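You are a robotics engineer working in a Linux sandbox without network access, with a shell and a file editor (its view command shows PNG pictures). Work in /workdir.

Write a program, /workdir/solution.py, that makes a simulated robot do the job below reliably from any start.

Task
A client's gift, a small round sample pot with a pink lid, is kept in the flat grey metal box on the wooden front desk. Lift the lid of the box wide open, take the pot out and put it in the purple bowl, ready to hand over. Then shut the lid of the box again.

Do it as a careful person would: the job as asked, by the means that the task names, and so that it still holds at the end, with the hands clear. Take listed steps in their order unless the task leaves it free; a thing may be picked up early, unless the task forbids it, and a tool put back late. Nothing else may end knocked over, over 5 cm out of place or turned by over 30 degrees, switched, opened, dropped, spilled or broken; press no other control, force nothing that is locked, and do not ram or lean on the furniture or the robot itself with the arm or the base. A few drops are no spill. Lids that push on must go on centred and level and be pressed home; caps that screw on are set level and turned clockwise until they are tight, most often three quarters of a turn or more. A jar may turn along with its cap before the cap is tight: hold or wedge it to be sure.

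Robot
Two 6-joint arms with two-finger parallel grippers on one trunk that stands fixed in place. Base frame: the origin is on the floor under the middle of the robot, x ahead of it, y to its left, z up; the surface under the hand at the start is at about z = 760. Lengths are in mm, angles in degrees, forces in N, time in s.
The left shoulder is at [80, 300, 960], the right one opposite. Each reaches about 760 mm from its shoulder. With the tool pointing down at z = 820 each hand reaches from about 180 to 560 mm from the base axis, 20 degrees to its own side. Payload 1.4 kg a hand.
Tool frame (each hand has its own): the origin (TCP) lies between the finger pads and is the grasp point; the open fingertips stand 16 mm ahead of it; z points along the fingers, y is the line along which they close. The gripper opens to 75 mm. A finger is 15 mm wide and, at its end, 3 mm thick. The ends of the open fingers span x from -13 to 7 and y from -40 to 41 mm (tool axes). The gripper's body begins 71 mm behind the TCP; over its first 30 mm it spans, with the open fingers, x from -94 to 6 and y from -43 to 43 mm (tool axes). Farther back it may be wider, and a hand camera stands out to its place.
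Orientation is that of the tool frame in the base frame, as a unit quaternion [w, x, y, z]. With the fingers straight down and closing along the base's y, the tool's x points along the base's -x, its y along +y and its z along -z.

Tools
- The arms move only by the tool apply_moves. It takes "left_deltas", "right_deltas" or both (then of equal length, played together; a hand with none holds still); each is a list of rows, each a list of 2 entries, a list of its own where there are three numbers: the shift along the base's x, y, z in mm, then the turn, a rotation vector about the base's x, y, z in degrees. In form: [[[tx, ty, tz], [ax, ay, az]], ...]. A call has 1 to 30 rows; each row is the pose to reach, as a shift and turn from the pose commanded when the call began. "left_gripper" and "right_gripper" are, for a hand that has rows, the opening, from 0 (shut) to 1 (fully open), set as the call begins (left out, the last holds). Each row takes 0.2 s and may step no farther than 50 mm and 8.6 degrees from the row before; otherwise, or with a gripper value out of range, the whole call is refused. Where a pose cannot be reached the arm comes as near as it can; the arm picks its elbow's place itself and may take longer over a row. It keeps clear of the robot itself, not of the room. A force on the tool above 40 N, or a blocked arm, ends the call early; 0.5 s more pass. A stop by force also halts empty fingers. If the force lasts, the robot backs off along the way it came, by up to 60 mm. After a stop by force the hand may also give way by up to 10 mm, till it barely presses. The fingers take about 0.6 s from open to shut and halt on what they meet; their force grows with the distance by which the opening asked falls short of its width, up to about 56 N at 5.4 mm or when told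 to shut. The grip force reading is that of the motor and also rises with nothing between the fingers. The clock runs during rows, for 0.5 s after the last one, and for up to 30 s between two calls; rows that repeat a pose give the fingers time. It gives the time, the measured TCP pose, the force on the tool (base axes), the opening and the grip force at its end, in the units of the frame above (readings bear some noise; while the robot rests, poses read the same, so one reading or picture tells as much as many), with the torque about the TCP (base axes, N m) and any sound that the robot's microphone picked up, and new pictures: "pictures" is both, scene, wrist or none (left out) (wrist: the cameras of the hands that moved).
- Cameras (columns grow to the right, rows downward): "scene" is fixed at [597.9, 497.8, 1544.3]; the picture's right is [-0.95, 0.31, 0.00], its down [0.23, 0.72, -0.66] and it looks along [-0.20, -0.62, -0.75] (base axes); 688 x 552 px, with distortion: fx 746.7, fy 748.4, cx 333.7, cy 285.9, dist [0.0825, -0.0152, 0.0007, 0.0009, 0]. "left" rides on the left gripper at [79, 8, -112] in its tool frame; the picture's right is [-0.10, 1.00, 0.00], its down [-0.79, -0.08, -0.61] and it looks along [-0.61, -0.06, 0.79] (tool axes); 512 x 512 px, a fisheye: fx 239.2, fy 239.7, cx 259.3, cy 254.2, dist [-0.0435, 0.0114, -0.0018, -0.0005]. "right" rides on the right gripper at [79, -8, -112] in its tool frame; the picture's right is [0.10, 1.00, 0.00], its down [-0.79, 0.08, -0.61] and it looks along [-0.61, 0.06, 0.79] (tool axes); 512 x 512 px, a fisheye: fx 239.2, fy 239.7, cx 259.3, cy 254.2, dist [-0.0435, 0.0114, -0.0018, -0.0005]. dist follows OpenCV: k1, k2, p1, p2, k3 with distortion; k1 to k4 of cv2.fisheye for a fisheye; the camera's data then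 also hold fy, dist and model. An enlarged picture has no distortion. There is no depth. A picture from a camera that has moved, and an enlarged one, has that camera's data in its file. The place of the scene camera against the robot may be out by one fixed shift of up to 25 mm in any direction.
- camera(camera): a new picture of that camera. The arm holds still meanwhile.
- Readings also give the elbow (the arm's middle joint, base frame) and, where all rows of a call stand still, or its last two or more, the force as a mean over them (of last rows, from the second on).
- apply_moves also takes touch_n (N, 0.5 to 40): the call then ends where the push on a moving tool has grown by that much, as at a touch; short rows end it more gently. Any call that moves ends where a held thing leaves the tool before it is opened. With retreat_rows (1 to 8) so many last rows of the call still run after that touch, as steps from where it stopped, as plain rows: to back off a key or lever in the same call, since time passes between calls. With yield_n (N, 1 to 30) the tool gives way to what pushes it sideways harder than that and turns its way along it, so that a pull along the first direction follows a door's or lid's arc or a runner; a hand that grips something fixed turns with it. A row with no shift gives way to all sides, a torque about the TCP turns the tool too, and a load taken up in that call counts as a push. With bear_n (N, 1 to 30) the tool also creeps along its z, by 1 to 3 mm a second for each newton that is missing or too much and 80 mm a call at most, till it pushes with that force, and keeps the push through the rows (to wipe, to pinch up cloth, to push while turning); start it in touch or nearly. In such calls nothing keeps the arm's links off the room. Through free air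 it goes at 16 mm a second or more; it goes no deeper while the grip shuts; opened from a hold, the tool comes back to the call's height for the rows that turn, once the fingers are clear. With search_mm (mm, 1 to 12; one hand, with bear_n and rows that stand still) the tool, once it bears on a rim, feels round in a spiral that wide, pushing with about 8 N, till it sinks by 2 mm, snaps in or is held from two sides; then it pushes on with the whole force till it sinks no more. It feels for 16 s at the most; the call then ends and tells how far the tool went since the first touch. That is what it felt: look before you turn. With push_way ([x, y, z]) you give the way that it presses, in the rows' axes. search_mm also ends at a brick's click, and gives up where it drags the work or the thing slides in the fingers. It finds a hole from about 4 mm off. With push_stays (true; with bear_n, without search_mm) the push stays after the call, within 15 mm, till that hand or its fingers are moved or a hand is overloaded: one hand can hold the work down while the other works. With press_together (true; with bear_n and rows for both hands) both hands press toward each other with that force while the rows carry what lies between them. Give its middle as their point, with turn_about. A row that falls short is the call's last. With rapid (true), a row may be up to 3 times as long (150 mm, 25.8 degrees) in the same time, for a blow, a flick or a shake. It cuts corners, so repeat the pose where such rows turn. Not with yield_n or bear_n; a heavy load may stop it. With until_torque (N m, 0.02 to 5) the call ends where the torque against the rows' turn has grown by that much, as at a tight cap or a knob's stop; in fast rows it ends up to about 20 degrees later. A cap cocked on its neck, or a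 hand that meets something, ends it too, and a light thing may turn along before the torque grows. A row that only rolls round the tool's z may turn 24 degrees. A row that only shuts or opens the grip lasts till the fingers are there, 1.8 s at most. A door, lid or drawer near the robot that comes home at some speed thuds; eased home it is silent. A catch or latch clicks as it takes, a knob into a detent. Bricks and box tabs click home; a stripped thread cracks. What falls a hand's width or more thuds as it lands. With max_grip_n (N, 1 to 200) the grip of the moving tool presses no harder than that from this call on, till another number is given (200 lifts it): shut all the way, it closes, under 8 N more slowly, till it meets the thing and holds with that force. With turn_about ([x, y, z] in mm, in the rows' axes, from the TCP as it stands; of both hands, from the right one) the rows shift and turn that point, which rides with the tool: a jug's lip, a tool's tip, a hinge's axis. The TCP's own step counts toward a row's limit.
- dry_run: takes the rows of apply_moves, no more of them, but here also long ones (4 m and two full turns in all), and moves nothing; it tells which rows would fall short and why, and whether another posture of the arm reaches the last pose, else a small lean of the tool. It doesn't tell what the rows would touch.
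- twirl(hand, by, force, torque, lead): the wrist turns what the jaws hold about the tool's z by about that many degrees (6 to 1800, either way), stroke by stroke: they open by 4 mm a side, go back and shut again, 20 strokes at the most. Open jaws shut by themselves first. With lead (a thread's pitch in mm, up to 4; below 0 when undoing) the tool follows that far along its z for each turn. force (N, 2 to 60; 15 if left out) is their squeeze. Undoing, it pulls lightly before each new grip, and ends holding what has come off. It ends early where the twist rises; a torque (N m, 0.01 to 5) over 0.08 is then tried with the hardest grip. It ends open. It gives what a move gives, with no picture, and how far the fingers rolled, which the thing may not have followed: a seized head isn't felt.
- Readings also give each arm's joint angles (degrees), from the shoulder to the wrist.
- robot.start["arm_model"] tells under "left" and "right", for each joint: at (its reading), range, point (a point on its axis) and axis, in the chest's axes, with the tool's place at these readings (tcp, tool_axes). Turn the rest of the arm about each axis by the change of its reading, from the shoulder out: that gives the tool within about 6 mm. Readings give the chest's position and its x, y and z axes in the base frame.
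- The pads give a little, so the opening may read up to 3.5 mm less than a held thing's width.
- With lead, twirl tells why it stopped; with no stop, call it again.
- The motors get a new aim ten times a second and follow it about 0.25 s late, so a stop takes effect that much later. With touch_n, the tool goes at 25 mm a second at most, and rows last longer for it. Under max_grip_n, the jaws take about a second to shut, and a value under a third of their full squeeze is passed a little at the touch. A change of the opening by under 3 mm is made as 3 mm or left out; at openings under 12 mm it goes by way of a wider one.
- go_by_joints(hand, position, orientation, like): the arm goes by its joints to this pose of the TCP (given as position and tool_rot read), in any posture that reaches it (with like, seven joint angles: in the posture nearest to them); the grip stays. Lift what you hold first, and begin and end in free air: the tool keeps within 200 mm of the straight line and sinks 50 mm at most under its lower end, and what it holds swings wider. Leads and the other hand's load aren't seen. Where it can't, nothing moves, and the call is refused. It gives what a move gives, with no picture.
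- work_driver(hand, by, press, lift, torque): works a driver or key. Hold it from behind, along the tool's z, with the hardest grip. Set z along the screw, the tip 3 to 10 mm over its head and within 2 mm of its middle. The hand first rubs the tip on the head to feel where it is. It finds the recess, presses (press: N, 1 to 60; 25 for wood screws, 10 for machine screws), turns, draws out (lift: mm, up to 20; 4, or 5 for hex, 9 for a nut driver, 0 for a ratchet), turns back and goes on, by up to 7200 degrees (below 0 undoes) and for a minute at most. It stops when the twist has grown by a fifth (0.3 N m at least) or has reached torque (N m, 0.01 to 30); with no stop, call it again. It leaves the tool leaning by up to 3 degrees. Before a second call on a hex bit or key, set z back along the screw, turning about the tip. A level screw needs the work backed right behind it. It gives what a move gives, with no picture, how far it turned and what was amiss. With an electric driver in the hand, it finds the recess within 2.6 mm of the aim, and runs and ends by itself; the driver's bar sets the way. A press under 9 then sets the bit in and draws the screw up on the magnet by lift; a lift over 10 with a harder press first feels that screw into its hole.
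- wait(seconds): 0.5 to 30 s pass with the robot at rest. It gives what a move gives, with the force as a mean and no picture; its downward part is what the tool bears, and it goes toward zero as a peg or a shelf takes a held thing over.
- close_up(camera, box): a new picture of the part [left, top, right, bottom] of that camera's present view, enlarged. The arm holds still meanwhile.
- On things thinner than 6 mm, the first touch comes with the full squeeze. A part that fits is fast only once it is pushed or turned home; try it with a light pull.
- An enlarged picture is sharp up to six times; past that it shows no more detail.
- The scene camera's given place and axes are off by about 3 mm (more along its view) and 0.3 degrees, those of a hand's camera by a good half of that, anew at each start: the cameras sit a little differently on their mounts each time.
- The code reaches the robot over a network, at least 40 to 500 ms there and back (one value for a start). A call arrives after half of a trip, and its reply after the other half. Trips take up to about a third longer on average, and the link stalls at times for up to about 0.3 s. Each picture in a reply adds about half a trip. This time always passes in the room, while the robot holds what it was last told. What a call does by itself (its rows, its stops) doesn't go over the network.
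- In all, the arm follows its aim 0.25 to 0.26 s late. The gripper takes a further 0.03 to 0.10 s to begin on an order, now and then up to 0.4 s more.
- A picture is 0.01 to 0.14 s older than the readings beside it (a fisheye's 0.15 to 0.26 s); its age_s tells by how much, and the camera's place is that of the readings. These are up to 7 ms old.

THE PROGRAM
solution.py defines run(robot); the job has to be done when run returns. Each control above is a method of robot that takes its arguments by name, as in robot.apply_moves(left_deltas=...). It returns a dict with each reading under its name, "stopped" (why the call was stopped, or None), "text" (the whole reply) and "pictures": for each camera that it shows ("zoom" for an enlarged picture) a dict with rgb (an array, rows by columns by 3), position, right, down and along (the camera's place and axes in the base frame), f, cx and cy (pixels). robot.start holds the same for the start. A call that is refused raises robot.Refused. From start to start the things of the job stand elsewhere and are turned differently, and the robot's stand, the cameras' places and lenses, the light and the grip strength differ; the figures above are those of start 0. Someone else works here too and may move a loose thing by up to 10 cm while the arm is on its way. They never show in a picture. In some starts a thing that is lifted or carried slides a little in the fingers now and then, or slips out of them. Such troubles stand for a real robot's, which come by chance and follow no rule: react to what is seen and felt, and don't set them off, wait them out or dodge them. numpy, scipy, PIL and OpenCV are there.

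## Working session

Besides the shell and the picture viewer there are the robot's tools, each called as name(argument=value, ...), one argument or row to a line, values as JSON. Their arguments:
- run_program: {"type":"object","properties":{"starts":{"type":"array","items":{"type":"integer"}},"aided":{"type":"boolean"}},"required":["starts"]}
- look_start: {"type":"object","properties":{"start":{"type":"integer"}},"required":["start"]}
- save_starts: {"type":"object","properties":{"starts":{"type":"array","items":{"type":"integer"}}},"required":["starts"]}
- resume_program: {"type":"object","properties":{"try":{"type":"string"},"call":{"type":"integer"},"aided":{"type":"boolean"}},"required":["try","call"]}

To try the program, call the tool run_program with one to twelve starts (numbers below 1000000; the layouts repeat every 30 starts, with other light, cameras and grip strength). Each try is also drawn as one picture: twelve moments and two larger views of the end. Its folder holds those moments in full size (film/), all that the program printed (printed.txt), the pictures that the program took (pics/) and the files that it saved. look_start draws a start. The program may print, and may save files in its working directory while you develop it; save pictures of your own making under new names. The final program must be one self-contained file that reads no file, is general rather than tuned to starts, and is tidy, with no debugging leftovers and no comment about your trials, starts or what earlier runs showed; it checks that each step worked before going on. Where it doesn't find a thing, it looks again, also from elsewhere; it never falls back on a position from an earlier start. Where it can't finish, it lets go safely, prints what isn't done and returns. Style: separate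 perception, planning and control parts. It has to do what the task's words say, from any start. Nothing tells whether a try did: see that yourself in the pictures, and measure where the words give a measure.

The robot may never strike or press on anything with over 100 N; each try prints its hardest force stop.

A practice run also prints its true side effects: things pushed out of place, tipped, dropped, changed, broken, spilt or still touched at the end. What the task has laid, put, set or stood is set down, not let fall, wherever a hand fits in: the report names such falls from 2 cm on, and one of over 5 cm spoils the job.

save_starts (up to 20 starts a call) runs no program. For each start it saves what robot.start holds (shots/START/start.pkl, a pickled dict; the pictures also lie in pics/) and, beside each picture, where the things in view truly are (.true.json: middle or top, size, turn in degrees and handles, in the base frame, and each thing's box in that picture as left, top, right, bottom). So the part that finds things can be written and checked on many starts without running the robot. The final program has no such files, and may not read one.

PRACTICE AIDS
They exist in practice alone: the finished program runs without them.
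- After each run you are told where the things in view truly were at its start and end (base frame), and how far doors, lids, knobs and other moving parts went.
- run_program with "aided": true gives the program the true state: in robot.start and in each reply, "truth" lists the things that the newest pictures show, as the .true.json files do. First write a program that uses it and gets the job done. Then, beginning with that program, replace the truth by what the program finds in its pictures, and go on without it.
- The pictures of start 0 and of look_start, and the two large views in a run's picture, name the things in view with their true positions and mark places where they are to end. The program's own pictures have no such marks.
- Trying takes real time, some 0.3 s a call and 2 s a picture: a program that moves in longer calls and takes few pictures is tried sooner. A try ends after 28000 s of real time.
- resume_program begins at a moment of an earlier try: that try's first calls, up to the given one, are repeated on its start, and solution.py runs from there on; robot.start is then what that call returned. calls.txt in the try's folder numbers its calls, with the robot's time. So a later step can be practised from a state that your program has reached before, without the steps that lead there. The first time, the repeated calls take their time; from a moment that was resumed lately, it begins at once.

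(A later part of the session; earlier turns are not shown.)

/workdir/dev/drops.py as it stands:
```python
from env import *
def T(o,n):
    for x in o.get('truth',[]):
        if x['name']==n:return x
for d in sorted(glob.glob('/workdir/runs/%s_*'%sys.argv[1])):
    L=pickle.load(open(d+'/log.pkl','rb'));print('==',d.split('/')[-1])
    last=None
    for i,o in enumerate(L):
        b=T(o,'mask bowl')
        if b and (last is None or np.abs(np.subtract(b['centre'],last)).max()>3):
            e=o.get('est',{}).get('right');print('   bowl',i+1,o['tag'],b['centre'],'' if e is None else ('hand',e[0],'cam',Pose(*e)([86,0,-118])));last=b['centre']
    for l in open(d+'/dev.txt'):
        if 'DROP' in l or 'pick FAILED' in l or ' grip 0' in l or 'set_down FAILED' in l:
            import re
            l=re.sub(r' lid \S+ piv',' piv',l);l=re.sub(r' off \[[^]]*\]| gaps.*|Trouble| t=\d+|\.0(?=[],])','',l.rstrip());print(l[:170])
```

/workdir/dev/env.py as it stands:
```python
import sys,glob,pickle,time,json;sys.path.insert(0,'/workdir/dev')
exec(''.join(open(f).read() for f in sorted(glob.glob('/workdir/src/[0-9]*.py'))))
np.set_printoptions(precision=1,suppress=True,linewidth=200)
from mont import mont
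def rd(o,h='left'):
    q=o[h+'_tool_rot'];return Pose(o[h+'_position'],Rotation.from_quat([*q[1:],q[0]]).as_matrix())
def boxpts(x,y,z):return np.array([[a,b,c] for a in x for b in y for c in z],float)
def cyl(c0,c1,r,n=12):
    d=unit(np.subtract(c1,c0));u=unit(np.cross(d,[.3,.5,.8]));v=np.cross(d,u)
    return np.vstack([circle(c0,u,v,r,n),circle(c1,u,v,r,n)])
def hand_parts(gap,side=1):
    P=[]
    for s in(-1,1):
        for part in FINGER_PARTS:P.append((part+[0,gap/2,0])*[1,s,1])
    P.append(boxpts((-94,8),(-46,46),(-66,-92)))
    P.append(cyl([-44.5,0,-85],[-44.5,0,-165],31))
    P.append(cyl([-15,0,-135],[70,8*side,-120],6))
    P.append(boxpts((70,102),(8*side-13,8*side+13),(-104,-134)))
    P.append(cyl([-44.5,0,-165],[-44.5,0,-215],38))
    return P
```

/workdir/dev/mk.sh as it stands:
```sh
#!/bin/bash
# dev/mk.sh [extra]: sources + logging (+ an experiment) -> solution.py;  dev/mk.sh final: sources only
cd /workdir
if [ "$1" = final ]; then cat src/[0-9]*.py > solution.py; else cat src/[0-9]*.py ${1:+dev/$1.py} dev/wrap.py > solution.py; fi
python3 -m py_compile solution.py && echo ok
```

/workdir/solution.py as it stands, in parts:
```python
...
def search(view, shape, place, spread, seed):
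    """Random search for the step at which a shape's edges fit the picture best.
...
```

run_program(
  starts=[114,116,118,119,120,121,122,123],
  aided=true,
)

```text
start 114: the program ran to its end; ended at 382 s after 256 calls; force stops 0; side effects: none; picture: runs/048_start114/film.png
truly, at the start (base frame, mm): cash box lid middle [578.0, 71.0, 836.0], turned to -0.0 degrees (shut 0.0, open 105.0); mask bowl middle [482.0, -161.0, 788.0], turned -118.0 degrees; body tape measure middle [466.0, 300.0, 768.0], turned -180.0 degrees; gift card middle [470.0, -360.0, 760.0], turned -100.0 degrees; tube of hand cream middle [570.0, 300.0, 825.0], turned -100.0 degrees; dust cloth middle [512.0, 498.0, 763.0], its own corners [[422.0, 610.0, 763.0], [399.0, 414.0, 764.0], [596.0, 390.0, 764.0], [619.0, 586.0, 764.0]], 100% lying open; cash box middle [580.0, 71.0, 786.0], turned -90.0 degrees; front desk left top drawer middle [540.0, 440.0, 621.0], slid to 0.0 (shut 0.0, open 343.0); card reader middle [584.0, 38.0, 804.0], turned 180.0 degrees; front desk right top drawer middle [540.0, -500.0, 621.0], slid to 0.0 (shut 0.0, open 343.0); receipt printer middle [770.0, -330.0, 824.0], turned -90.0 degrees; receipt printer paper lid middle [795.0, -330.0, 879.0], turned to -0.0 degrees (shut 0.0, open 95.0); aroma diffuser power switch middle [675.0, -596.0, 786.0], turned to -7.0 degrees (shut -7.0, open 7.0); tissue box middle [820.0, 270.0, 796.0], turned -88.0 degrees; aroma diffuser lid middle [753.0, -570.0, 879.0], turned to -0.0 degrees (shut 0.0, open 100.0); aroma diffuser middle [746.0, -570.0, 815.0], turned -90.0 degrees
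truly, at the end (base frame, mm): cash box lid middle [578.0, 73.0, 836.0], turned to -0.0 degrees (shut 0.0, open 105.0); sample pot of cream middle [440.0, -113.0, 773.0], turned 112.0 degrees; mask bowl middle [441.0, -111.0, 788.0], turned -116.0 degrees; body tape measure middle [466.0, 300.0, 768.0], turned -180.0 degrees; gift card middle [470.0, -360.0, 760.0], turned -100.0 degrees; tube of hand cream middle [570.0, 300.0, 825.0], turned -100.0 degrees; dust cloth middle [512.0, 498.0, 763.0], its own corners [[422.0, 610.0, 763.0], [399.0, 414.0, 764.0], [596.0, 390.0, 764.0], [619.0, 586.0, 764.0]], 100% lying open; cash box middle [580.0, 73.0, 786.0], turned -90.0 degrees; card reader middle [583.0, 41.0, 799.0], turned 179.0 degrees; front desk left top drawer middle [540.0, 440.0, 621.0], slid to 0.0 (shut 0.0, open 343.0); receipt printer middle [770.0, -330.0, 824.0], turned -90.0 degrees; receipt printer paper lid middle [795.0, -330.0, 879.0], turned to -0.0 degrees (shut 0.0, open 95.0)
truly, parts that move: cash box lid turns from 0 (shut) to 105 (open) degrees: -0 at the start, -0 to 105 on the way, -0 at the end; front desk left top drawer slides from 0 (shut) to 343 (open) mm: 0 at the start, 0 to 0 on the way, 0 at the end; front desk right top drawer slides from 0 (shut) to 343 (open) mm: 0 at the start, 0 to 0 on the way, 0 at the end; receipt printer paper lid turns from 0 (shut) to 95 (open) degrees: -0 at the start, -0 to -0 on the way, -0 at the end; aroma diffuser power switch turns from -7 (shut) to 7 (open) degrees: -7 at the start, -7 to -7 on the way, -7 at the end; aroma diffuser lid turns from 0 (shut) to 100 (open) degrees: -0 at the start, -0 to -0 on the way, -0 at the end; card reader enter key slides from 0 (shut) to 2 (open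) mm: -0 at the start, -0 to -0 on the way, -0 at the end; card reader cancel key slides from 0 (shut) to 2 (open) mm: -0 at the start, -0 to -0 on the way, -0 at the end
Trouble: the pot slipped out of the fingers

start 116: the program ran to its end; ended at 625 s after 416 calls; force stops 0; side effects: none; picture: runs/048_start116/film.png
truly, at the start (base frame, mm): cash box lid middle [578.0, 171.0, 836.0], turned to -0.0 degrees (shut 0.0, open 105.0); mask bowl middle [505.0, -93.0, 788.0], turned -76.0 degrees; gift card middle [470.0, -260.0, 760.0], turned -100.0 degrees; body tape measure middle [466.0, 400.0, 768.0], turned -180.0 degrees; tube of hand cream middle [570.0, 400.0, 825.0], turned -100.0 degrees; cash box middle [580.0, 171.0, 786.0], turned -90.0 degrees; card reader middle [584.0, 138.0, 804.0], turned 180.0 degrees; receipt printer feed button middle [699.0, -275.0, 891.0], slid to -0.0 (shut 0.0, open 2.0); front desk right top drawer middle [540.0, -400.0, 621.0], slid to 0.0 (shut 0.0, open 343.0); dust cloth middle [512.0, 598.0, 763.0], its own corners [[422.0, 710.0, 763.0], [399.0, 514.0, 764.0], [596.0, 490.0, 764.0], [619.0, 686.0, 764.0]], 100% lying open; aroma diffuser power switch middle [675.0, -496.0, 786.0], turned to -7.0 degrees (shut -7.0, open 7.0); front desk left top drawer middle [540.0, 540.0, 621.0], slid to 0.0 (shut 0.0, open 343.0); receipt printer middle [770.0, -230.0, 824.0], turned -90.0 degrees; aroma diffuser lid middle [753.0, -470.0, 879.0], turned to -0.0 degrees (shut 0.0, open 100.0); aroma diffuser middle [746.0, -470.0, 815.0], turned -90.0 degrees; receipt printer paper lid middle [795.0, -230.0, 879.0], turned to -0.0 degrees (shut 0.0, open 95.0)
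truly, at the end (base frame, mm): cash box lid middle [573.0, 171.0, 836.0], turned to -0.0 degrees (shut 0.0, open 105.0); sample pot of cream middle [513.0, 130.0, 779.0], turned 88.0 degrees; mask bowl middle [505.0, -93.0, 788.0], turned -76.0 degrees; body tape measure middle [466.0, 400.0, 768.0], turned -180.0 degrees; gift card middle [470.0, -260.0, 760.0], turned -100.0 degrees; tube of hand cream middle [570.0, 400.0, 825.0], turned -100.0 degrees; card reader enter key middle [565.0, 213.0, 792.0], slid to -0.0 (shut 0.0, open 2.0); jar of sugar scrub middle [592.0, 256.0, 790.0], turned -172.0 degrees; card reader five key middle [579.0, 181.0, 802.0], slid to -0.0 (shut 0.0, open 2.0); cash box middle [576.0, 171.0, 786.0], turned -91.0 degrees; card reader middle [578.0, 139.0, 799.0], turned 178.0 degrees; receipt printer feed button middle [699.0, -275.0, 891.0], slid to -0.0 (shut 0.0, open 2.0); dust cloth middle [512.0, 598.0, 763.0], its own corners [[422.0, 710.0, 763.0], [399.0, 514.0, 764.0], [596.0, 490.0, 764.0], [619.0, 686.0, 764.0]], 100% lying open; aroma diffuser power switch middle [675.0, -496.0, 786.0], turned to -7.0 degrees (shut -7.0, open 7.0); front desk right top drawer middle [540.0, -400.0, 621.0], slid to 0.0 (shut 0.0, open 343.0); aroma diffuser lid middle [753.0, -470.0, 879.0], turned to -0.0 degrees (shut 0.0, open 100.0)
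truly, parts that move: cash box lid turns from 0 (shut) to 105 (open) degrees: -0 at the start, -0 to 105 on the way, -0 at the end; receipt printer feed button slides from 0 (shut) to 2 (open) mm: -0 at the start, -0 to -0 on the way, -0 at the end; front desk right top drawer slides from 0 (shut) to 343 (open) mm: 0 at the start, 0 to 0 on the way, 0 at the end; aroma diffuser power switch turns from -7 (shut) to 7 (open) degrees: -7 at the start, -7 to -7 on the way, -7 at the end; front desk left top drawer slides from 0 (shut) to 343 (open) mm: 0 at the start, 0 to 0 on the way, 0 at the end; aroma diffuser lid turns from 0 (shut) to 100 (open) degrees: -0 at the start, -0 to -0 on the way, -0 at the end; receipt printer paper lid turns from 0 (shut) to 95 (open) degrees: -0 at the start, -0 to -0 on the way, -0 at the end; card reader enter key slides from 0 (shut) to 2 (open) mm: -0 at the start, -0 to -0 on the way, -0 at the end
Trouble: the pot slipped out of the fingers
Trouble: the pot isn't where it was
Trouble: the fingers missed the pot
Trouble: the fingers missed the pot
Trouble: the hand can't get at the pot
Trouble: the hand can't get at the pot
Not done: the pot isn't in the bowl.

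start 118: the program ran to its end; ended at 467 s after 335 calls; force stops 0; side effects: none; picture: runs/048_start118/film.png
truly, at the start (base frame, mm): cash box lid middle [528.0, 71.0, 836.0], turned to -0.0 degrees (shut 0.0, open 105.0); mask bowl middle [522.0, -187.0, 788.0], turned 137.0 degrees; body tape measure middle [416.0, 300.0, 768.0], turned -180.0 degrees; gift card middle [420.0, -360.0, 760.0], turned -100.0 degrees; tube of hand cream middle [520.0, 300.0, 825.0], turned -100.0 degrees; dust cloth middle [462.0, 498.0, 763.0], its own corners [[372.0, 610.0, 763.0], [349.0, 414.0, 764.0], [546.0, 390.0, 764.0], [569.0, 586.0, 764.0]], 100% lying open; receipt printer feed button middle [649.0, -375.0, 891.0], slid to -0.0 (shut 0.0, open 2.0); cash box middle [530.0, 71.0, 786.0], turned -90.0 degrees; front desk left top drawer middle [490.0, 440.0, 621.0], slid to 0.0 (shut 0.0, open 343.0); card reader middle [534.0, 38.0, 804.0], turned 180.0 degrees; receipt printer middle [720.0, -330.0, 824.0], turned -90.0 degrees; receipt printer paper lid middle [745.0, -330.0, 879.0], turned to -0.0 degrees (shut 0.0, open 95.0); aroma diffuser power switch middle [625.0, -596.0, 786.0], turned to -7.0 degrees (shut -7.0, open 7.0); tissue box middle [770.0, 270.0, 796.0], turned -88.0 degrees; aroma diffuser lid middle [703.0, -570.0, 879.0], turned to -0.0 degrees (shut 0.0, open 100.0); aroma diffuser middle [696.0, -570.0, 815.0], turned -90.0 degrees
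truly, at the end (base frame, mm): cash box lid middle [528.0, 74.0, 836.0], turned to -0.0 degrees (shut 0.0, open 105.0); sample pot of cream middle [524.0, -196.0, 773.0], turned 77.0 degrees; mask bowl middle [523.0, -194.0, 788.0], turned 140.0 degrees; tube of hand cream middle [520.0, 300.0, 825.0], turned -100.0 degrees; body tape measure middle [416.0, 300.0, 768.0], turned -180.0 degrees; gift card middle [420.0, -360.0, 760.0], turned -100.0 degrees; receipt printer feed button middle [649.0, -375.0, 891.0], slid to -0.0 (shut 0.0, open 2.0); dust cloth middle [462.0, 498.0, 763.0], its own corners [[372.0, 610.0, 763.0], [349.0, 414.0, 764.0], [546.0, 390.0, 764.0], [569.0, 586.0, 764.0]], 100% lying open; cash box middle [530.0, 74.0, 786.0], turned -91.0 degrees; receipt printer paper lid middle [745.0, -330.0, 879.0], turned to -0.0 degrees (shut 0.0, open 95.0); receipt printer middle [720.0, -330.0, 824.0], turned -90.0 degrees; tube of sun cream middle [732.0, -256.0, 1225.0], turned -92.0 degrees; jar of night cream middle [746.0, 298.0, 1185.0], turned -75.0 degrees; front desk left top drawer middle [490.0, 440.0, 621.0], slid to 0.0 (shut 0.0, open 343.0); jar of night cream middle [747.0, 378.0, 1185.0], turned -83.0 degrees; tube of foot balm middle [733.0, -389.0, 1225.0], turned -85.0 degrees
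truly, parts that move: cash box lid turns from 0 (shut) to 105 (open) degrees: -0 at the start, -0 to 105 on the way, -0 at the end; receipt printer feed button slides from 0 (shut) to 2 (open) mm: -0 at the start, -0 to -0 on the way, -0 at the end; front desk left top drawer slides from 0 (shut) to 343 (open) mm: 0 at the start, 0 to 0 on the way, 0 at the end; receipt printer paper lid turns from 0 (shut) to 95 (open) degrees: -0 at the start, -0 to -0 on the way, -0 at the end; aroma diffuser power switch turns from -7 (shut) to 7 (open) degrees: -7 at the start, -7 to -7 on the way, -7 at the end; aroma diffuser lid turns from 0 (shut) to 100 (open) degrees: -0 at the start, -0 to -0 on the way, -0 at the end; front desk right top drawer slides from 0 (shut) to 343 (open) mm: 0 at the start, 0 to 0 on the way, 0 at the end; card reader five key slides from 0 (shut) to 2 (open) mm: -0 at the start, -0 to -0 on the way, -0 at the end
Trouble: the pot slipped out of the fingers
Trouble: the pot isn't where it was

start 119: the program ran to its end; ended at 411 s after 260 calls; force stops 0; side effects: none; picture: runs/048_start119/film.png
truly, at the start (base frame, mm): cash box lid middle [528.0, 121.0, 836.0], turned to -0.0 degrees (shut 0.0, open 105.0); mask bowl middle [481.0, -153.0, 788.0], turned -64.0 degrees; gift card middle [420.0, -310.0, 760.0], turned -100.0 degrees; body tape measure middle [416.0, 350.0, 768.0], turned -180.0 degrees; tube of hand cream middle [520.0, 350.0, 825.0], turned -100.0 degrees; cash box middle [530.0, 121.0, 786.0], turned -90.0 degrees; receipt printer feed button middle [649.0, -325.0, 891.0], slid to -0.0 (shut 0.0, open 2.0); card reader middle [534.0, 88.0, 804.0], turned 180.0 degrees; dust cloth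 middle [462.0, 548.0, 763.0], its own corners [[372.0, 660.0, 763.0], [349.0, 464.0, 764.0], [546.0, 440.0, 764.0], [569.0, 636.0, 764.0]], 100% lying open; front desk right top drawer middle [490.0, -450.0, 621.0], slid to 0.0 (shut 0.0, open 343.0); receipt printer middle [720.0, -280.0, 824.0], turned -90.0 degrees; front desk left top drawer middle [490.0, 490.0, 621.0], slid to 0.0 (shut 0.0, open 343.0); receipt printer paper lid middle [745.0, -280.0, 879.0], turned to -0.0 degrees (shut 0.0, open 95.0); aroma diffuser power switch middle [625.0, -546.0, 786.0], turned to -7.0 degrees (shut -7.0, open 7.0); aroma diffuser lid middle [703.0, -520.0, 879.0], turned to -0.0 degrees (shut 0.0, open 100.0); aroma diffuser middle [696.0, -520.0, 815.0], turned -90.0 degrees
truly, at the end (base frame, mm): cash box lid middle [527.0, 126.0, 836.0], turned to -0.0 degrees (shut 0.0, open 105.0); sample pot of cream middle [485.0, -154.0, 773.0], turned 58.0 degrees; mask bowl middle [481.0, -153.0, 788.0], turned -64.0 degrees; body tape measure middle [416.0, 350.0, 768.0], turned -180.0 degrees; gift card middle [420.0, -310.0, 760.0], turned -100.0 degrees; tube of hand cream middle [520.0, 350.0, 825.0], turned -100.0 degrees; dust cloth middle [462.0, 548.0, 763.0], its own corners [[372.0, 660.0, 763.0], [349.0, 464.0, 764.0], [546.0, 440.0, 764.0], [569.0, 636.0, 764.0]], 100% lying open; cash box middle [530.0, 126.0, 786.0], turned -91.0 degrees; receipt printer paper lid middle [745.0, -280.0, 879.0], turned to -0.0 degrees (shut 0.0, open 95.0); receipt printer middle [720.0, -280.0, 824.0], turned -90.0 degrees; aroma diffuser power switch middle [625.0, -546.0, 786.0], turned to -7.0 degrees (shut -7.0, open 7.0); aroma diffuser lid middle [703.0, -520.0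, 879.0], turned to -0.0 degrees (shut 0.0, open 100.0); tube of foot balm middle [733.0, -339.0, 1225.0], turned -85.0 degrees; jar of night cream middle [746.0, 348.0, 1185.0], turned -75.0 degrees; front desk right top drawer middle [490.0, -450.0, 621.0], slid to 0.0 (shut 0.0, open 343.0); tube of sun cream middle [732.0, -206.0, 1225.0], turned -92.0 degrees
truly, parts that move: cash box lid turns from 0 (shut) to 105 (open) degrees: -0 at the start, -0 to 105 on the way, -0 at the end; receipt printer feed button slides from 0 (shut) to 2 (open) mm: -0 at the start, -0 to -0 on the way, -0 at the end; front desk right top drawer slides from 0 (shut) to 343 (open) mm: 0 at the start, 0 to 0 on the way, 0 at the end; front desk left top drawer slides from 0 (shut) to 343 (open) mm: 0 at the start, 0 to 0 on the way, 0 at the end; receipt printer paper lid turns from 0 (shut) to 95 (open) degrees: -0 at the start, -0 to -0 on the way, -0 at the end; aroma diffuser power switch turns from -7 (shut) to 7 (open) degrees: -7 at the start, -7 to -7 on the way, -7 at the end; aroma diffuser lid turns from 0 (shut) to 100 (open) degrees: -0 at the start, -0 to -0 on the way, -0 at the end; card reader five key slides from 0 (shut) to 2 (open) mm: -0 at the start, -0 to -0 on the way, -0 at the end
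Trouble: the pot slipped out of the fingers

start 120: the program ran to its end; ended at 419 s after 271 calls; force stops 0; side effects: none; picture: runs/048_start120/film.png
truly, at the start (base frame, mm): cash box lid middle [578.0, 121.0, 836.0], turned to -0.0 degrees (shut 0.0, open 105.0); mask bowl middle [464.0, -100.0, 788.0], turned -77.0 degrees; gift card middle [470.0, -310.0, 760.0], turned -100.0 degrees; body tape measure middle [466.0, 350.0, 768.0], turned -180.0 degrees; tube of hand cream middle [570.0, 350.0, 825.0], turned -100.0 degrees; cash box middle [580.0, 121.0, 786.0], turned -90.0 degrees; dust cloth middle [512.0, 548.0, 763.0], its own corners [[422.0, 660.0, 763.0], [399.0, 464.0, 764.0], [596.0, 440.0, 764.0], [619.0, 636.0, 764.0]], 100% lying open; card reader middle [584.0, 88.0, 804.0], turned 180.0 degrees; front desk right top drawer middle [540.0, -450.0, 621.0], slid to 0.0 (shut 0.0, open 343.0); front desk left top drawer middle [540.0, 490.0, 621.0], slid to 0.0 (shut 0.0, open 343.0); receipt printer middle [770.0, -280.0, 824.0], turned -90.0 degrees; aroma diffuser power switch middle [675.0, -546.0, 786.0], turned to -7.0 degrees (shut -7.0, open 7.0); receipt printer paper lid middle [795.0, -280.0, 879.0], turned to -0.0 degrees (shut 0.0, open 95.0); aroma diffuser lid middle [753.0, -520.0, 879.0], turned to -0.0 degrees (shut 0.0, open 100.0); aroma diffuser middle [746.0, -520.0, 815.0], turned -90.0 degrees; tissue box middle [820.0, 320.0, 796.0], turned -88.0 degrees
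truly, at the end (base frame, mm): cash box lid middle [573.0, 126.0, 836.0], turned to -0.0 degrees (shut 0.0, open 105.0); sample pot of cream middle [537.0, -122.0, 779.0], turned -92.0 degrees; mask bowl middle [537.0, -120.0, 788.0], turned -81.0 degrees; body tape measure middle [466.0, 350.0, 768.0], turned -180.0 degrees; gift card middle [470.0, -310.0, 760.0], turned -100.0 degrees; tube of hand cream middle [570.0, 350.0, 825.0], turned -100.0 degrees; dust cloth middle [512.0, 548.0, 763.0], its own corners [[422.0, 660.0, 763.0], [399.0, 464.0, 764.0], [596.0, 440.0, 764.0], [619.0, 636.0, 764.0]], 100% lying open; cash box middle [575.0, 126.0, 786.0], turned -93.0 degrees; card reader middle [577.0, 94.0, 799.0], turned 176.0 degrees; receipt printer middle [770.0, -280.0, 824.0], turned -90.0 degrees; receipt printer paper lid middle [795.0, -280.0, 879.0], turned to -0.0 degrees (shut 0.0, open 95.0); front desk right top drawer middle [540.0, -450.0, 621.0], slid to 0.0 (shut 0.0, open 343.0); front desk left top drawer middle [540.0, 490.0, 621.0], slid to 0.0 (shut 0.0, open 343.0)
truly, parts that move: cash box lid turns from 0 (shut) to 105 (open) degrees: -0 at the start, -0 to 105 on the way, -0 at the end; front desk right top drawer slides from 0 (shut) to 343 (open) mm: 0 at the start, 0 to 0 on the way, 0 at the end; front desk left top drawer slides from 0 (shut) to 343 (open) mm: 0 at the start, 0 to 0 on the way, 0 at the end; aroma diffuser power switch turns from -7 (shut) to 7 (open) degrees: -7 at the start, -7 to -7 on the way, -7 at the end; receipt printer paper lid turns from 0 (shut) to 95 (open) degrees: -0 at the start, -0 to -0 on the way, -0 at the end; aroma diffuser lid turns from 0 (shut) to 100 (open) degrees: -0 at the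 start, -0 to -0 on the way, -0 at the end; card reader enter key slides from 0 (shut) to 2 (open) mm: -0 at the start, -0 to -0 on the way, -0 at the end; card reader cancel key slides from 0 (shut) to 2 (open) mm: -0 at the start, -0 to -0 on the way, -0 at the end
Trouble: the pot slipped out of the fingers

start 121: the program ran to its end; ended at 370 s after 257 calls; force stops 0; side effects: none; picture: runs/048_start121/film.png
truly, at the start (base frame, mm): cash box lid middle [528.0, 121.0, 836.0], turned to -0.0 degrees (shut 0.0, open 105.0); mask bowl middle [447.0, -90.0, 788.0], turned 142.0 degrees; gift card middle [420.0, -310.0, 760.0], turned -100.0 degrees; body tape measure middle [416.0, 350.0, 768.0], turned -180.0 degrees; tube of hand cream middle [520.0, 350.0, 825.0], turned -100.0 degrees; cash box middle [530.0, 121.0, 786.0], turned -90.0 degrees; receipt printer feed button middle [649.0, -325.0, 891.0], slid to -0.0 (shut 0.0, open 2.0); card reader middle [534.0, 88.0, 804.0], turned 180.0 degrees; dust cloth middle [462.0, 548.0, 763.0], its own corners [[372.0, 660.0, 763.0], [349.0, 464.0, 764.0], [546.0, 440.0, 764.0], [569.0, 636.0, 764.0]], 100% lying open; receipt printer middle [720.0, -280.0, 824.0], turned -90.0 degrees; front desk left top drawer middle [490.0, 490.0, 621.0], slid to 0.0 (shut 0.0, open 343.0); aroma diffuser power switch middle [625.0, -546.0, 786.0], turned to -7.0 degrees (shut -7.0, open 7.0); receipt printer paper lid middle [745.0, -280.0, 879.0], turned to -0.0 degrees (shut 0.0, open 95.0); aroma diffuser lid middle [703.0, -520.0, 879.0], turned to -0.0 degrees (shut 0.0, open 100.0); aroma diffuser middle [696.0, -520.0, 815.0], turned -90.0 degrees; tissue box middle [770.0, 320.0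, 796.0], turned -88.0 degrees
truly, at the end (base frame, mm): cash box lid middle [529.0, 122.0, 836.0], turned to -0.0 degrees (shut 0.0, open 105.0); sample pot of cream middle [415.0, -178.0, 773.0], turned 120.0 degrees; mask bowl middle [404.0, -181.0, 788.0], turned 141.0 degrees; body tape measure middle [416.0, 350.0, 768.0], turned -180.0 degrees; tube of hand cream middle [520.0, 350.0, 825.0], turned -100.0 degrees; gift card middle [420.0, -310.0, 760.0], turned -100.0 degrees; dust cloth middle [462.0, 548.0, 763.0], its own corners [[372.0, 660.0, 763.0], [349.0, 464.0, 764.0], [546.0, 440.0, 764.0], [569.0, 636.0, 764.0]], 100% lying open; cash box middle [531.0, 122.0, 786.0], turned -90.0 degrees; card reader middle [534.0, 90.0, 799.0], turned 179.0 degrees; receipt printer paper lid middle [745.0, -280.0, 879.0], turned to -0.0 degrees (shut 0.0, open 95.0); receipt printer middle [720.0, -280.0, 824.0], turned -90.0 degrees; aroma diffuser power switch middle [625.0, -546.0, 786.0], turned to -7.0 degrees (shut -7.0, open 7.0); aroma diffuser lid middle [703.0, -520.0, 879.0], turned to -0.0 degrees (shut 0.0, open 100.0); tube of foot balm middle [733.0, -339.0, 1225.0], turned -85.0 degrees; jar of night cream middle [746.0, 348.0, 1185.0], turned -75.0 degrees; jar of sugar scrub middle [748.0, 267.0, 1185.0], turned -74.0 degrees
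truly, parts that move: cash box lid turns from 0 (shut) to 105 (open) degrees: -0 at the start, -0 to 105 on the way, -0 at the end; receipt printer feed button slides from 0 (shut) to 2 (open) mm: -0 at the start, -0 to -0 on the way, -0 at the end; front desk left top drawer slides from 0 (shut) to 343 (open) mm: 0 at the start, 0 to 0 on the way, 0 at the end; aroma diffuser power switch turns from -7 (shut) to 7 (open) degrees: -7 at the start, -7 to -7 on the way, -7 at the end; receipt printer paper lid turns from 0 (shut) to 95 (open) degrees: -0 at the start, -0 to -0 on the way, -0 at the end; aroma diffuser lid turns from 0 (shut) to 100 (open) degrees: -0 at the start, -0 to -0 on the way, -0 at the end; front desk right top drawer slides from 0 (shut) to 343 (open) mm: 0 at the start, 0 to 0 on the way, 0 at the end; card reader enter key slides from 0 (shut) to 2 (open) mm: -0 at the start, -0 to -0 on the way, -0 at the end
Trouble: the pot slipped out of the fingers

start 122: the program ran to its end; ended at 535 s after 322 calls; force stops 0; side effects: none; picture: runs/048_start122/film.png
truly, at the start (base frame, mm): cash box lid middle [478.0, 121.0, 836.0], turned to -0.0 degrees (shut 0.0, open 105.0); mask bowl middle [406.0, -194.0, 788.0], turned 27.0 degrees; tube of hand cream middle [470.0, 350.0, 825.0], turned -100.0 degrees; gift card middle [370.0, -310.0, 760.0], turned -100.0 degrees; body tape measure middle [366.0, 350.0, 768.0], turned -180.0 degrees; receipt printer feed button middle [599.0, -325.0, 891.0], slid to -0.0 (shut 0.0, open 2.0); cash box middle [480.0, 121.0, 786.0], turned -90.0 degrees; card reader middle [484.0, 88.0, 804.0], turned 180.0 degrees; dust cloth middle [412.0, 548.0, 763.0], its own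 corners [[322.0, 660.0, 763.0], [299.0, 464.0, 764.0], [496.0, 440.0, 764.0], [519.0, 636.0, 764.0]], 100% lying open; receipt printer middle [670.0, -280.0, 824.0], turned -90.0 degrees; receipt printer paper lid middle [695.0, -280.0, 879.0], turned to -0.0 degrees (shut 0.0, open 95.0); aroma diffuser power switch middle [575.0, -546.0, 786.0], turned to -7.0 degrees (shut -7.0, open 7.0); front desk left top drawer middle [440.0, 490.0, 621.0], slid to 0.0 (shut 0.0, open 343.0); aroma diffuser lid middle [653.0, -520.0, 879.0], turned to -0.0 degrees (shut 0.0, open 100.0); aroma diffuser middle [646.0, -520.0, 815.0], turned -90.0 degrees; tissue box middle [720.0, 320.0, 796.0], turned -88.0 degrees
truly, at the end (base frame, mm): cash box lid middle [478.0, 124.0, 836.0], turned to -0.0 degrees (shut 0.0, open 105.0); sample pot of cream middle [412.0, -194.0, 779.0], turned -83.0 degrees; mask bowl middle [406.0, -194.0, 788.0], turned 26.0 degrees; tube of hand cream middle [470.0, 350.0, 825.0], turned -100.0 degrees; body tape measure middle [366.0, 350.0, 768.0], turned -180.0 degrees; gift card middle [370.0, -310.0, 760.0], turned -100.0 degrees; dust cloth middle [412.0, 548.0, 763.0], its own corners [[322.0, 660.0, 763.0], [299.0, 464.0, 764.0], [496.0, 440.0, 764.0], [519.0, 636.0, 764.0]], 100% lying open; cash box middle [480.0, 124.0, 786.0], turned -91.0 degrees; receipt printer paper lid middle [695.0, -280.0, 879.0], turned to -0.0 degrees (shut 0.0, open 95.0); receipt printer middle [670.0, -280.0, 824.0], turned -90.0 degrees; tube of foot balm middle [683.0, -339.0, 1225.0], turned -85.0 degrees; jar of night cream middle [696.0, 348.0, 1185.0], turned -75.0 degrees; aroma diffuser lid middle [653.0, -520.0, 879.0], turned to -0.0 degrees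 (shut 0.0, open 100.0); jar of sugar scrub middle [698.0, 267.0, 1185.0], turned -74.0 degrees; tube of sun cream middle [682.0, -206.0, 1225.0], turned -92.0 degrees; aroma diffuser power switch middle [575.0, -546.0, 786.0], turned to -7.0 degrees (shut -7.0, open 7.0)
truly, parts that move: cash box lid turns from 0 (shut) to 105 (open) degrees: -0 at the start, -0 to 105 on the way, -0 at the end; receipt printer feed button slides from 0 (shut) to 2 (open) mm: -0 at the start, -0 to -0 on the way, -0 at the end; receipt printer paper lid turns from 0 (shut) to 95 (open) degrees: -0 at the start, -0 to -0 on the way, -0 at the end; aroma diffuser power switch turns from -7 (shut) to 7 (open) degrees: -7 at the start, -7 to -7 on the way, -7 at the end; front desk left top drawer slides from 0 (shut) to 343 (open) mm: 0 at the start, 0 to 0 on the way, 0 at the end; aroma diffuser lid turns from 0 (shut) to 100 (open) degrees: -0 at the start, -0 to -0 on the way, -0 at the end; front desk right top drawer slides from 0 (shut) to 343 (open) mm: 0 at the start, 0 to 0 on the way, 0 at the end; card reader five key slides from 0 (shut) to 2 (open) mm: -0 at the start, -0 to -0 on the way, -0 at the end
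Trouble: the pot slipped out of the fingers
Trouble: the pot doesn't show under the fingers

start 123: the program ran to its end; ended at 466 s after 325 calls; force stops 0; side effects: none; picture: runs/048_start123/film.png
truly, at the start (base frame, mm): cash box lid middle [528.0, 121.0, 836.0], turned to -0.0 degrees (shut 0.0, open 105.0); mask bowl middle [471.0, -179.0, 788.0], turned -21.0 degrees; gift card middle [420.0, -310.0, 760.0], turned -100.0 degrees; body tape measure middle [416.0, 350.0, 768.0], turned -180.0 degrees; tube of hand cream middle [520.0, 350.0, 825.0], turned -100.0 degrees; receipt printer feed button middle [649.0, -325.0, 891.0], slid to -0.0 (shut 0.0, open 2.0); cash box middle [530.0, 121.0, 786.0], turned -90.0 degrees; card reader middle [534.0, 88.0, 804.0], turned 180.0 degrees; dust cloth middle [462.0, 548.0, 763.0], its own corners [[372.0, 660.0, 763.0], [349.0, 464.0, 764.0], [546.0, 440.0, 764.0], [569.0, 636.0, 764.0]], 100% lying open; front desk right top drawer middle [490.0, -450.0, 621.0], slid to 0.0 (shut 0.0, open 343.0); receipt printer middle [720.0, -280.0, 824.0], turned -90.0 degrees; front desk left top drawer middle [490.0, 490.0, 621.0], slid to 0.0 (shut 0.0, open 343.0); aroma diffuser power switch middle [625.0, -546.0, 786.0], turned to -7.0 degrees (shut -7.0, open 7.0); receipt printer paper lid middle [745.0, -280.0, 879.0], turned to -0.0 degrees (shut 0.0, open 95.0); aroma diffuser lid middle [703.0, -520.0, 879.0], turned to -0.0 degrees (shut 0.0, open 100.0); aroma diffuser middle [696.0, -520.0, 815.0], turned -90.0 degrees
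truly, at the end (base frame, mm): cash box lid middle [529.0, 125.0, 836.0], turned to -0.0 degrees (shut 0.0, open 105.0); sample pot of cream middle [471.0, -180.0, 773.0], turned 63.0 degrees; mask bowl middle [472.0, -179.0, 788.0], turned -21.0 degrees; body tape measure middle [416.0, 350.0, 768.0], turned -180.0 degrees; tube of hand cream middle [520.0, 350.0, 825.0], turned -100.0 degrees; gift card middle [420.0, -310.0, 760.0], turned -100.0 degrees; receipt printer feed button middle [649.0, -325.0, 891.0], slid to -0.0 (shut 0.0, open 2.0); dust cloth middle [462.0, 548.0, 763.0], its own corners [[372.0, 660.0, 763.0], [349.0, 464.0, 764.0], [546.0, 440.0, 764.0], [569.0, 636.0, 764.0]], 100% lying open; cash box middle [531.0, 125.0, 786.0], turned -91.0 degrees; receipt printer paper lid middle [745.0, -280.0, 879.0], turned to -0.0 degrees (shut 0.0, open 95.0); receipt printer middle [720.0, -280.0, 824.0], turned -90.0 degrees; aroma diffuser power switch middle [625.0, -546.0, 786.0], turned to -7.0 degrees (shut -7.0, open 7.0); aroma diffuser lid middle [703.0, -520.0, 879.0], turned to -0.0 degrees (shut 0.0, open 100.0); jar of night cream middle [746.0, 348.0, 1185.0], turned -75.0 degrees; tube of foot balm middle [733.0, -339.0, 1225.0], turned -85.0 degrees; front desk right top drawer middle [490.0, -450.0, 621.0], slid to 0.0 (shut 0.0, open 343.0)
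truly, parts that move: cash box lid turns from 0 (shut) to 105 (open) degrees: -0 at the start, -0 to 105 on the way, -0 at the end; receipt printer feed button slides from 0 (shut) to 2 (open) mm: -0 at the start, -0 to -0 on the way, -0 at the end; front desk right top drawer slides from 0 (shut) to 343 (open) mm: 0 at the start, 0 to 0 on the way, 0 at the end; front desk left top drawer slides from 0 (shut) to 343 (open) mm: 0 at the start, 0 to 0 on the way, 0 at the end; aroma diffuser power switch turns from -7 (shut) to 7 (open) degrees: -7 at the start, -7 to -7 on the way, -7 at the end; receipt printer paper lid turns from 0 (shut) to 95 (open) degrees: -0 at the start, -0 to -0 on the way, -0 at the end; aroma diffuser lid turns from 0 (shut) to 100 (open) degrees: -0 at the start, -0 to -0 on the way, -0 at the end; card reader enter key slides from 0 (shut) to 2 (open) mm: -0 at the start, -0 to -0 on the way, -0 at the end
Trouble: a hand lost its hold at the catch
Trouble: the pot slipped out of the fingers
```

```bash
cd /workdir && python3 dev/drops.py 048 | grep "==\|bowl [0-9]\|DROP" | sed 's/array//g' | cut -c1-170; sed -n '/brace_box/,/release_catch t/p' runs/048_start123/dev.txt | grep -v "look" | cut -c1-150 | head -30
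```

```text
== 048_start114
   bowl 1 find_box [482.0, -161.0, 788.0] ('hand', ([ 394.7, -299.7,  884.2]), 'cam', ([ 309.9, -299.7, 1003.1]))
   bowl 17 brace_box [442.0, -113.0, 788.0] ('hand', ([524.6, -92. , 864.9]), 'cam', ([ 438.8, -172.4,  951.6]))
DROP 0.60 [-94.5 -99.6 105.9] piv [666, 72, 814] pot [413, -31, 769] tilt 0 bowl [441, -111, 788]
== 048_start116
   bowl 1 find_box [505.0, -93.0, 788.0] ('hand', ([ 393.9, -301.1,  884. ]), 'cam', ([ 309.3, -301.3, 1003. ]))
DROP 0.43 [ -46.6 -103.1   99.9] piv [667, 172, 814] pot [518, 130, 779] tilt 88 bowl [505, -93, 788]
== 048_start118
   bowl 1 find_box [522.0, -187.0, 788.0] ('hand', ([ 399.2, -299.7,  884.8]), 'cam', ([ 312. , -300.1, 1001.9]))
   bowl 260 pick [523.0, -193.0, 788.0] ('hand', ([ 504. , -125.2,  784. ]), 'cam', ([ 513.4, -205.9,  905.3]))
DROP 0.66 [ -17.6 -164.1  103.7] piv [617, 73, 814] pot [512, -128, 769] tilt 0 bowl [522, -188, 788]
== 048_start119
   bowl 1 find_box [481.0, -153.0, 788.0] ('hand', ([ 397.1, -297.2,  884. ]), 'cam', ([ 311.1, -299. , 1002. ]))
DROP 0.66 [ -41.5 -175.7  103.8] piv [616, 124, 814] pot [442, -88, 769] tilt 0 bowl [481, -153, 788]
== 048_start120
   bowl 1 find_box [464.0, -100.0, 788.0] ('hand', ([ 396.7, -299.7,  884.6]), 'cam', ([ 310.7, -301. , 1002.6]))
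   bowl 12 brace_box [517.0, -111.0, 788.0] ('hand', ([527.6, -45.1, 912.3]), 'cam', ([ 440.6, -124.8,  998.4]))
   bowl 13 brace_box [537.0, -115.0, 788.0] ('hand', ([535.3, -34.6, 865.2]), 'cam', ([ 450. , -114.6,  952.6]))
   bowl 201 pick [537.0, -120.0, 788.0] ('hand', ([524.6, -43.4, 787.7]), 'cam', ([ 494.2, -154.6,  877.4]))
DROP 0.64 [ -39.1 -140.8  103.5] piv [666, 122, 814] pot [516, -38, 775] tilt 88 bowl [538, -118, 788]
== 048_start121
   bowl 1 find_box [447.0, -90.0, 788.0] ('hand', ([ 397.3, -302.9,  884.5]), 'cam', ([ 311.1, -302.4, 1002.3]))
   bowl 9 brace_box [424.0, -137.0, 788.0] ('hand', ([467.5, -57.9, 915.8]), 'cam', ([ 379.4, -134.6, 1003.4]))
   bowl 10 brace_box [403.0, -180.0, 788.0] ('hand', ([468.3, -44.3, 867.1]), 'cam', ([ 380.5, -121.2,  954.8]))
DROP 0.69 [ -95.4 -197.6  109.6] piv [617, 122, 814] pot [395, -121, 769] tilt 0 bowl [403, -180, 788]
== 048_start122
   bowl 1 find_box [406.0, -194.0, 788.0] ('hand', ([ 396.7, -299.4,  884.3]), 'cam', ([ 310.9, -299.7, 1002.5]))
DROP 0.57 [ -52.8 -168.8  105.6] piv [566, 123, 814] pot [425, -71, 775] tilt 88 bowl [406, -194, 788]
== 048_start123
   bowl 1 find_box [471.0, -179.0, 788.0] ('hand', ([ 396.1, -302.6,  884.2]), 'cam', ([ 310.6, -302.1, 1002.5]))
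DROP 0.50 [ -41.6 -140.9  101.8] piv [617, 124, 814] pot [491, -17, 769] tilt 180 bowl [471, -179, 788]
  27 brace_box t=38 lid -0.0 piv [616.0, 121.0, 814.0] off [8.1 7.4 0.7] bowl [471.0, -179.0, 788.0] gaps 75.0 0.0
  41 pinch_tab t=55 lid -0.0 piv [616.0, 121.0, 814.0] off [9.9 5.9 0.4] bowl [471.0, -179.0, 788.0] gaps 9.5 0.0
       bear 6 [-118.    35.7] left [-87.   -9.7  59. ] 9.5
       bear 6 [-117.9   35.4] left [-88.2 -12.2  59.6] 9.4
       bear 6 [-117.8   35. ] left [-88.2 -12.4  59.9] 9.4
       bear 8 [-117.5   29.5] left [-88.3 -12.5  61.1] 9.4
  49 release_catch FAILED Trouble('a hand lost its hold at the catch') t=65 lid 7.5 piv [616.0, 121.0, 814.0] off [9.9 5.9 0.4] bowl [471.0, -179.0, 7
   HEARD 50 click
  55 withdraw t=78 lid -0.0 piv [616.0, 121.0, 814.0] off [9.9 5.9 0.4] bowl [471.0, -179.0, 788.0] gaps 28.1 0.0
  65 find_box t=97 lid -0.0 piv [616.0, 121.0, 814.0] off [13.7 17.   0.2] bowl [471.0, -179.0, 788.0] gaps 75.0 0.0
       bear 3 [-118.2   58.4] left [-154.7   61.9  188. ] 75.0
       bear 6 [-119.8   49.2] left [-154.7   61.9  188. ] 75.0
  83 brace_box t=119 lid -0.0 piv [616.0, 121.0, 814.0] off [8.1 6.9 0.7] bowl [471.0, -179.0, 788.0] gaps 75.0 0.0
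 100 pinch_tab t=138 lid -0.0 piv [616.0, 121.0, 814.0] off [10.3  4.7  0.4] bowl [471.0, -179.0, 788.0] gaps 9.5 0.0
       bear 6 [-119.3   48.9] left [-87.  -10.7  59.6] 9.5
       bear 6 [-119.3   48.9] left [-88.  -13.4  59.9] 9.5
       bear 6 [-119.3   48.9] left [-88.  -13.5  60.5] 9.5
       bear 8 [-118.7   48.6] left [-87.5 -13.2  68.5] 9.0
       bear 5 [-118.8   49.1] left [-85.2 -12.9  83.4] 8.0
 109 release_catch t=149 lid 8.2 piv [616.0, 121.0, 814.0] off [10.3  4.7  0.4] bowl [471.0, -179.0, 788.0] gaps 8.0 0.0
```

```bash
cd /workdir && dev/mk.sh final && rm -rf old/src_049 && cp -r src old/src_049 && cp solution.py old/final_049.py && wc -l solution.py && awk 'length>120{print FILENAME": "FNR}' solution.py; python3 - <<'E'
import ast,re,collections
s=open('/workdir/solution.py').read();t=ast.parse(s)
names=collections.Counter(re.findall(r'[A-Za-z_]\w*',s))
defs=[]
for n in ast.walk(t):
    if isinstance(n,(ast.FunctionDef,ast.ClassDef)):defs.append(n.name)
    if isinstance(n,ast.Name) and isinstance(n.ctx,ast.Store):defs.append(n.id)
    if isinstance(n,ast.alias):defs.append(n.asname or n.name)
print('once:',sorted({d for d in defs if names[d]<2}))
print([l for l in s.split('\n') if re.search(r'open\(|pickle|truth|start ?\d|trial|TODO|debug',l)])
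print([l.strip() for l in s.split('\n') if 'print(' in l])
E
```

```text
ok
1628 solution.py
once: ['__call__', '__mul__', 'run']
['            self.swing_open()', '    def swing_open(self):']
['print(f"Trouble: {trouble}")', 'print("Not done: the box isn\'t open, and the pot isn\'t in the bowl.")', 'print("Not done: the pot isn\'t in the bowl.")', 'print("Not done: the box isn\'t shut.")']
```

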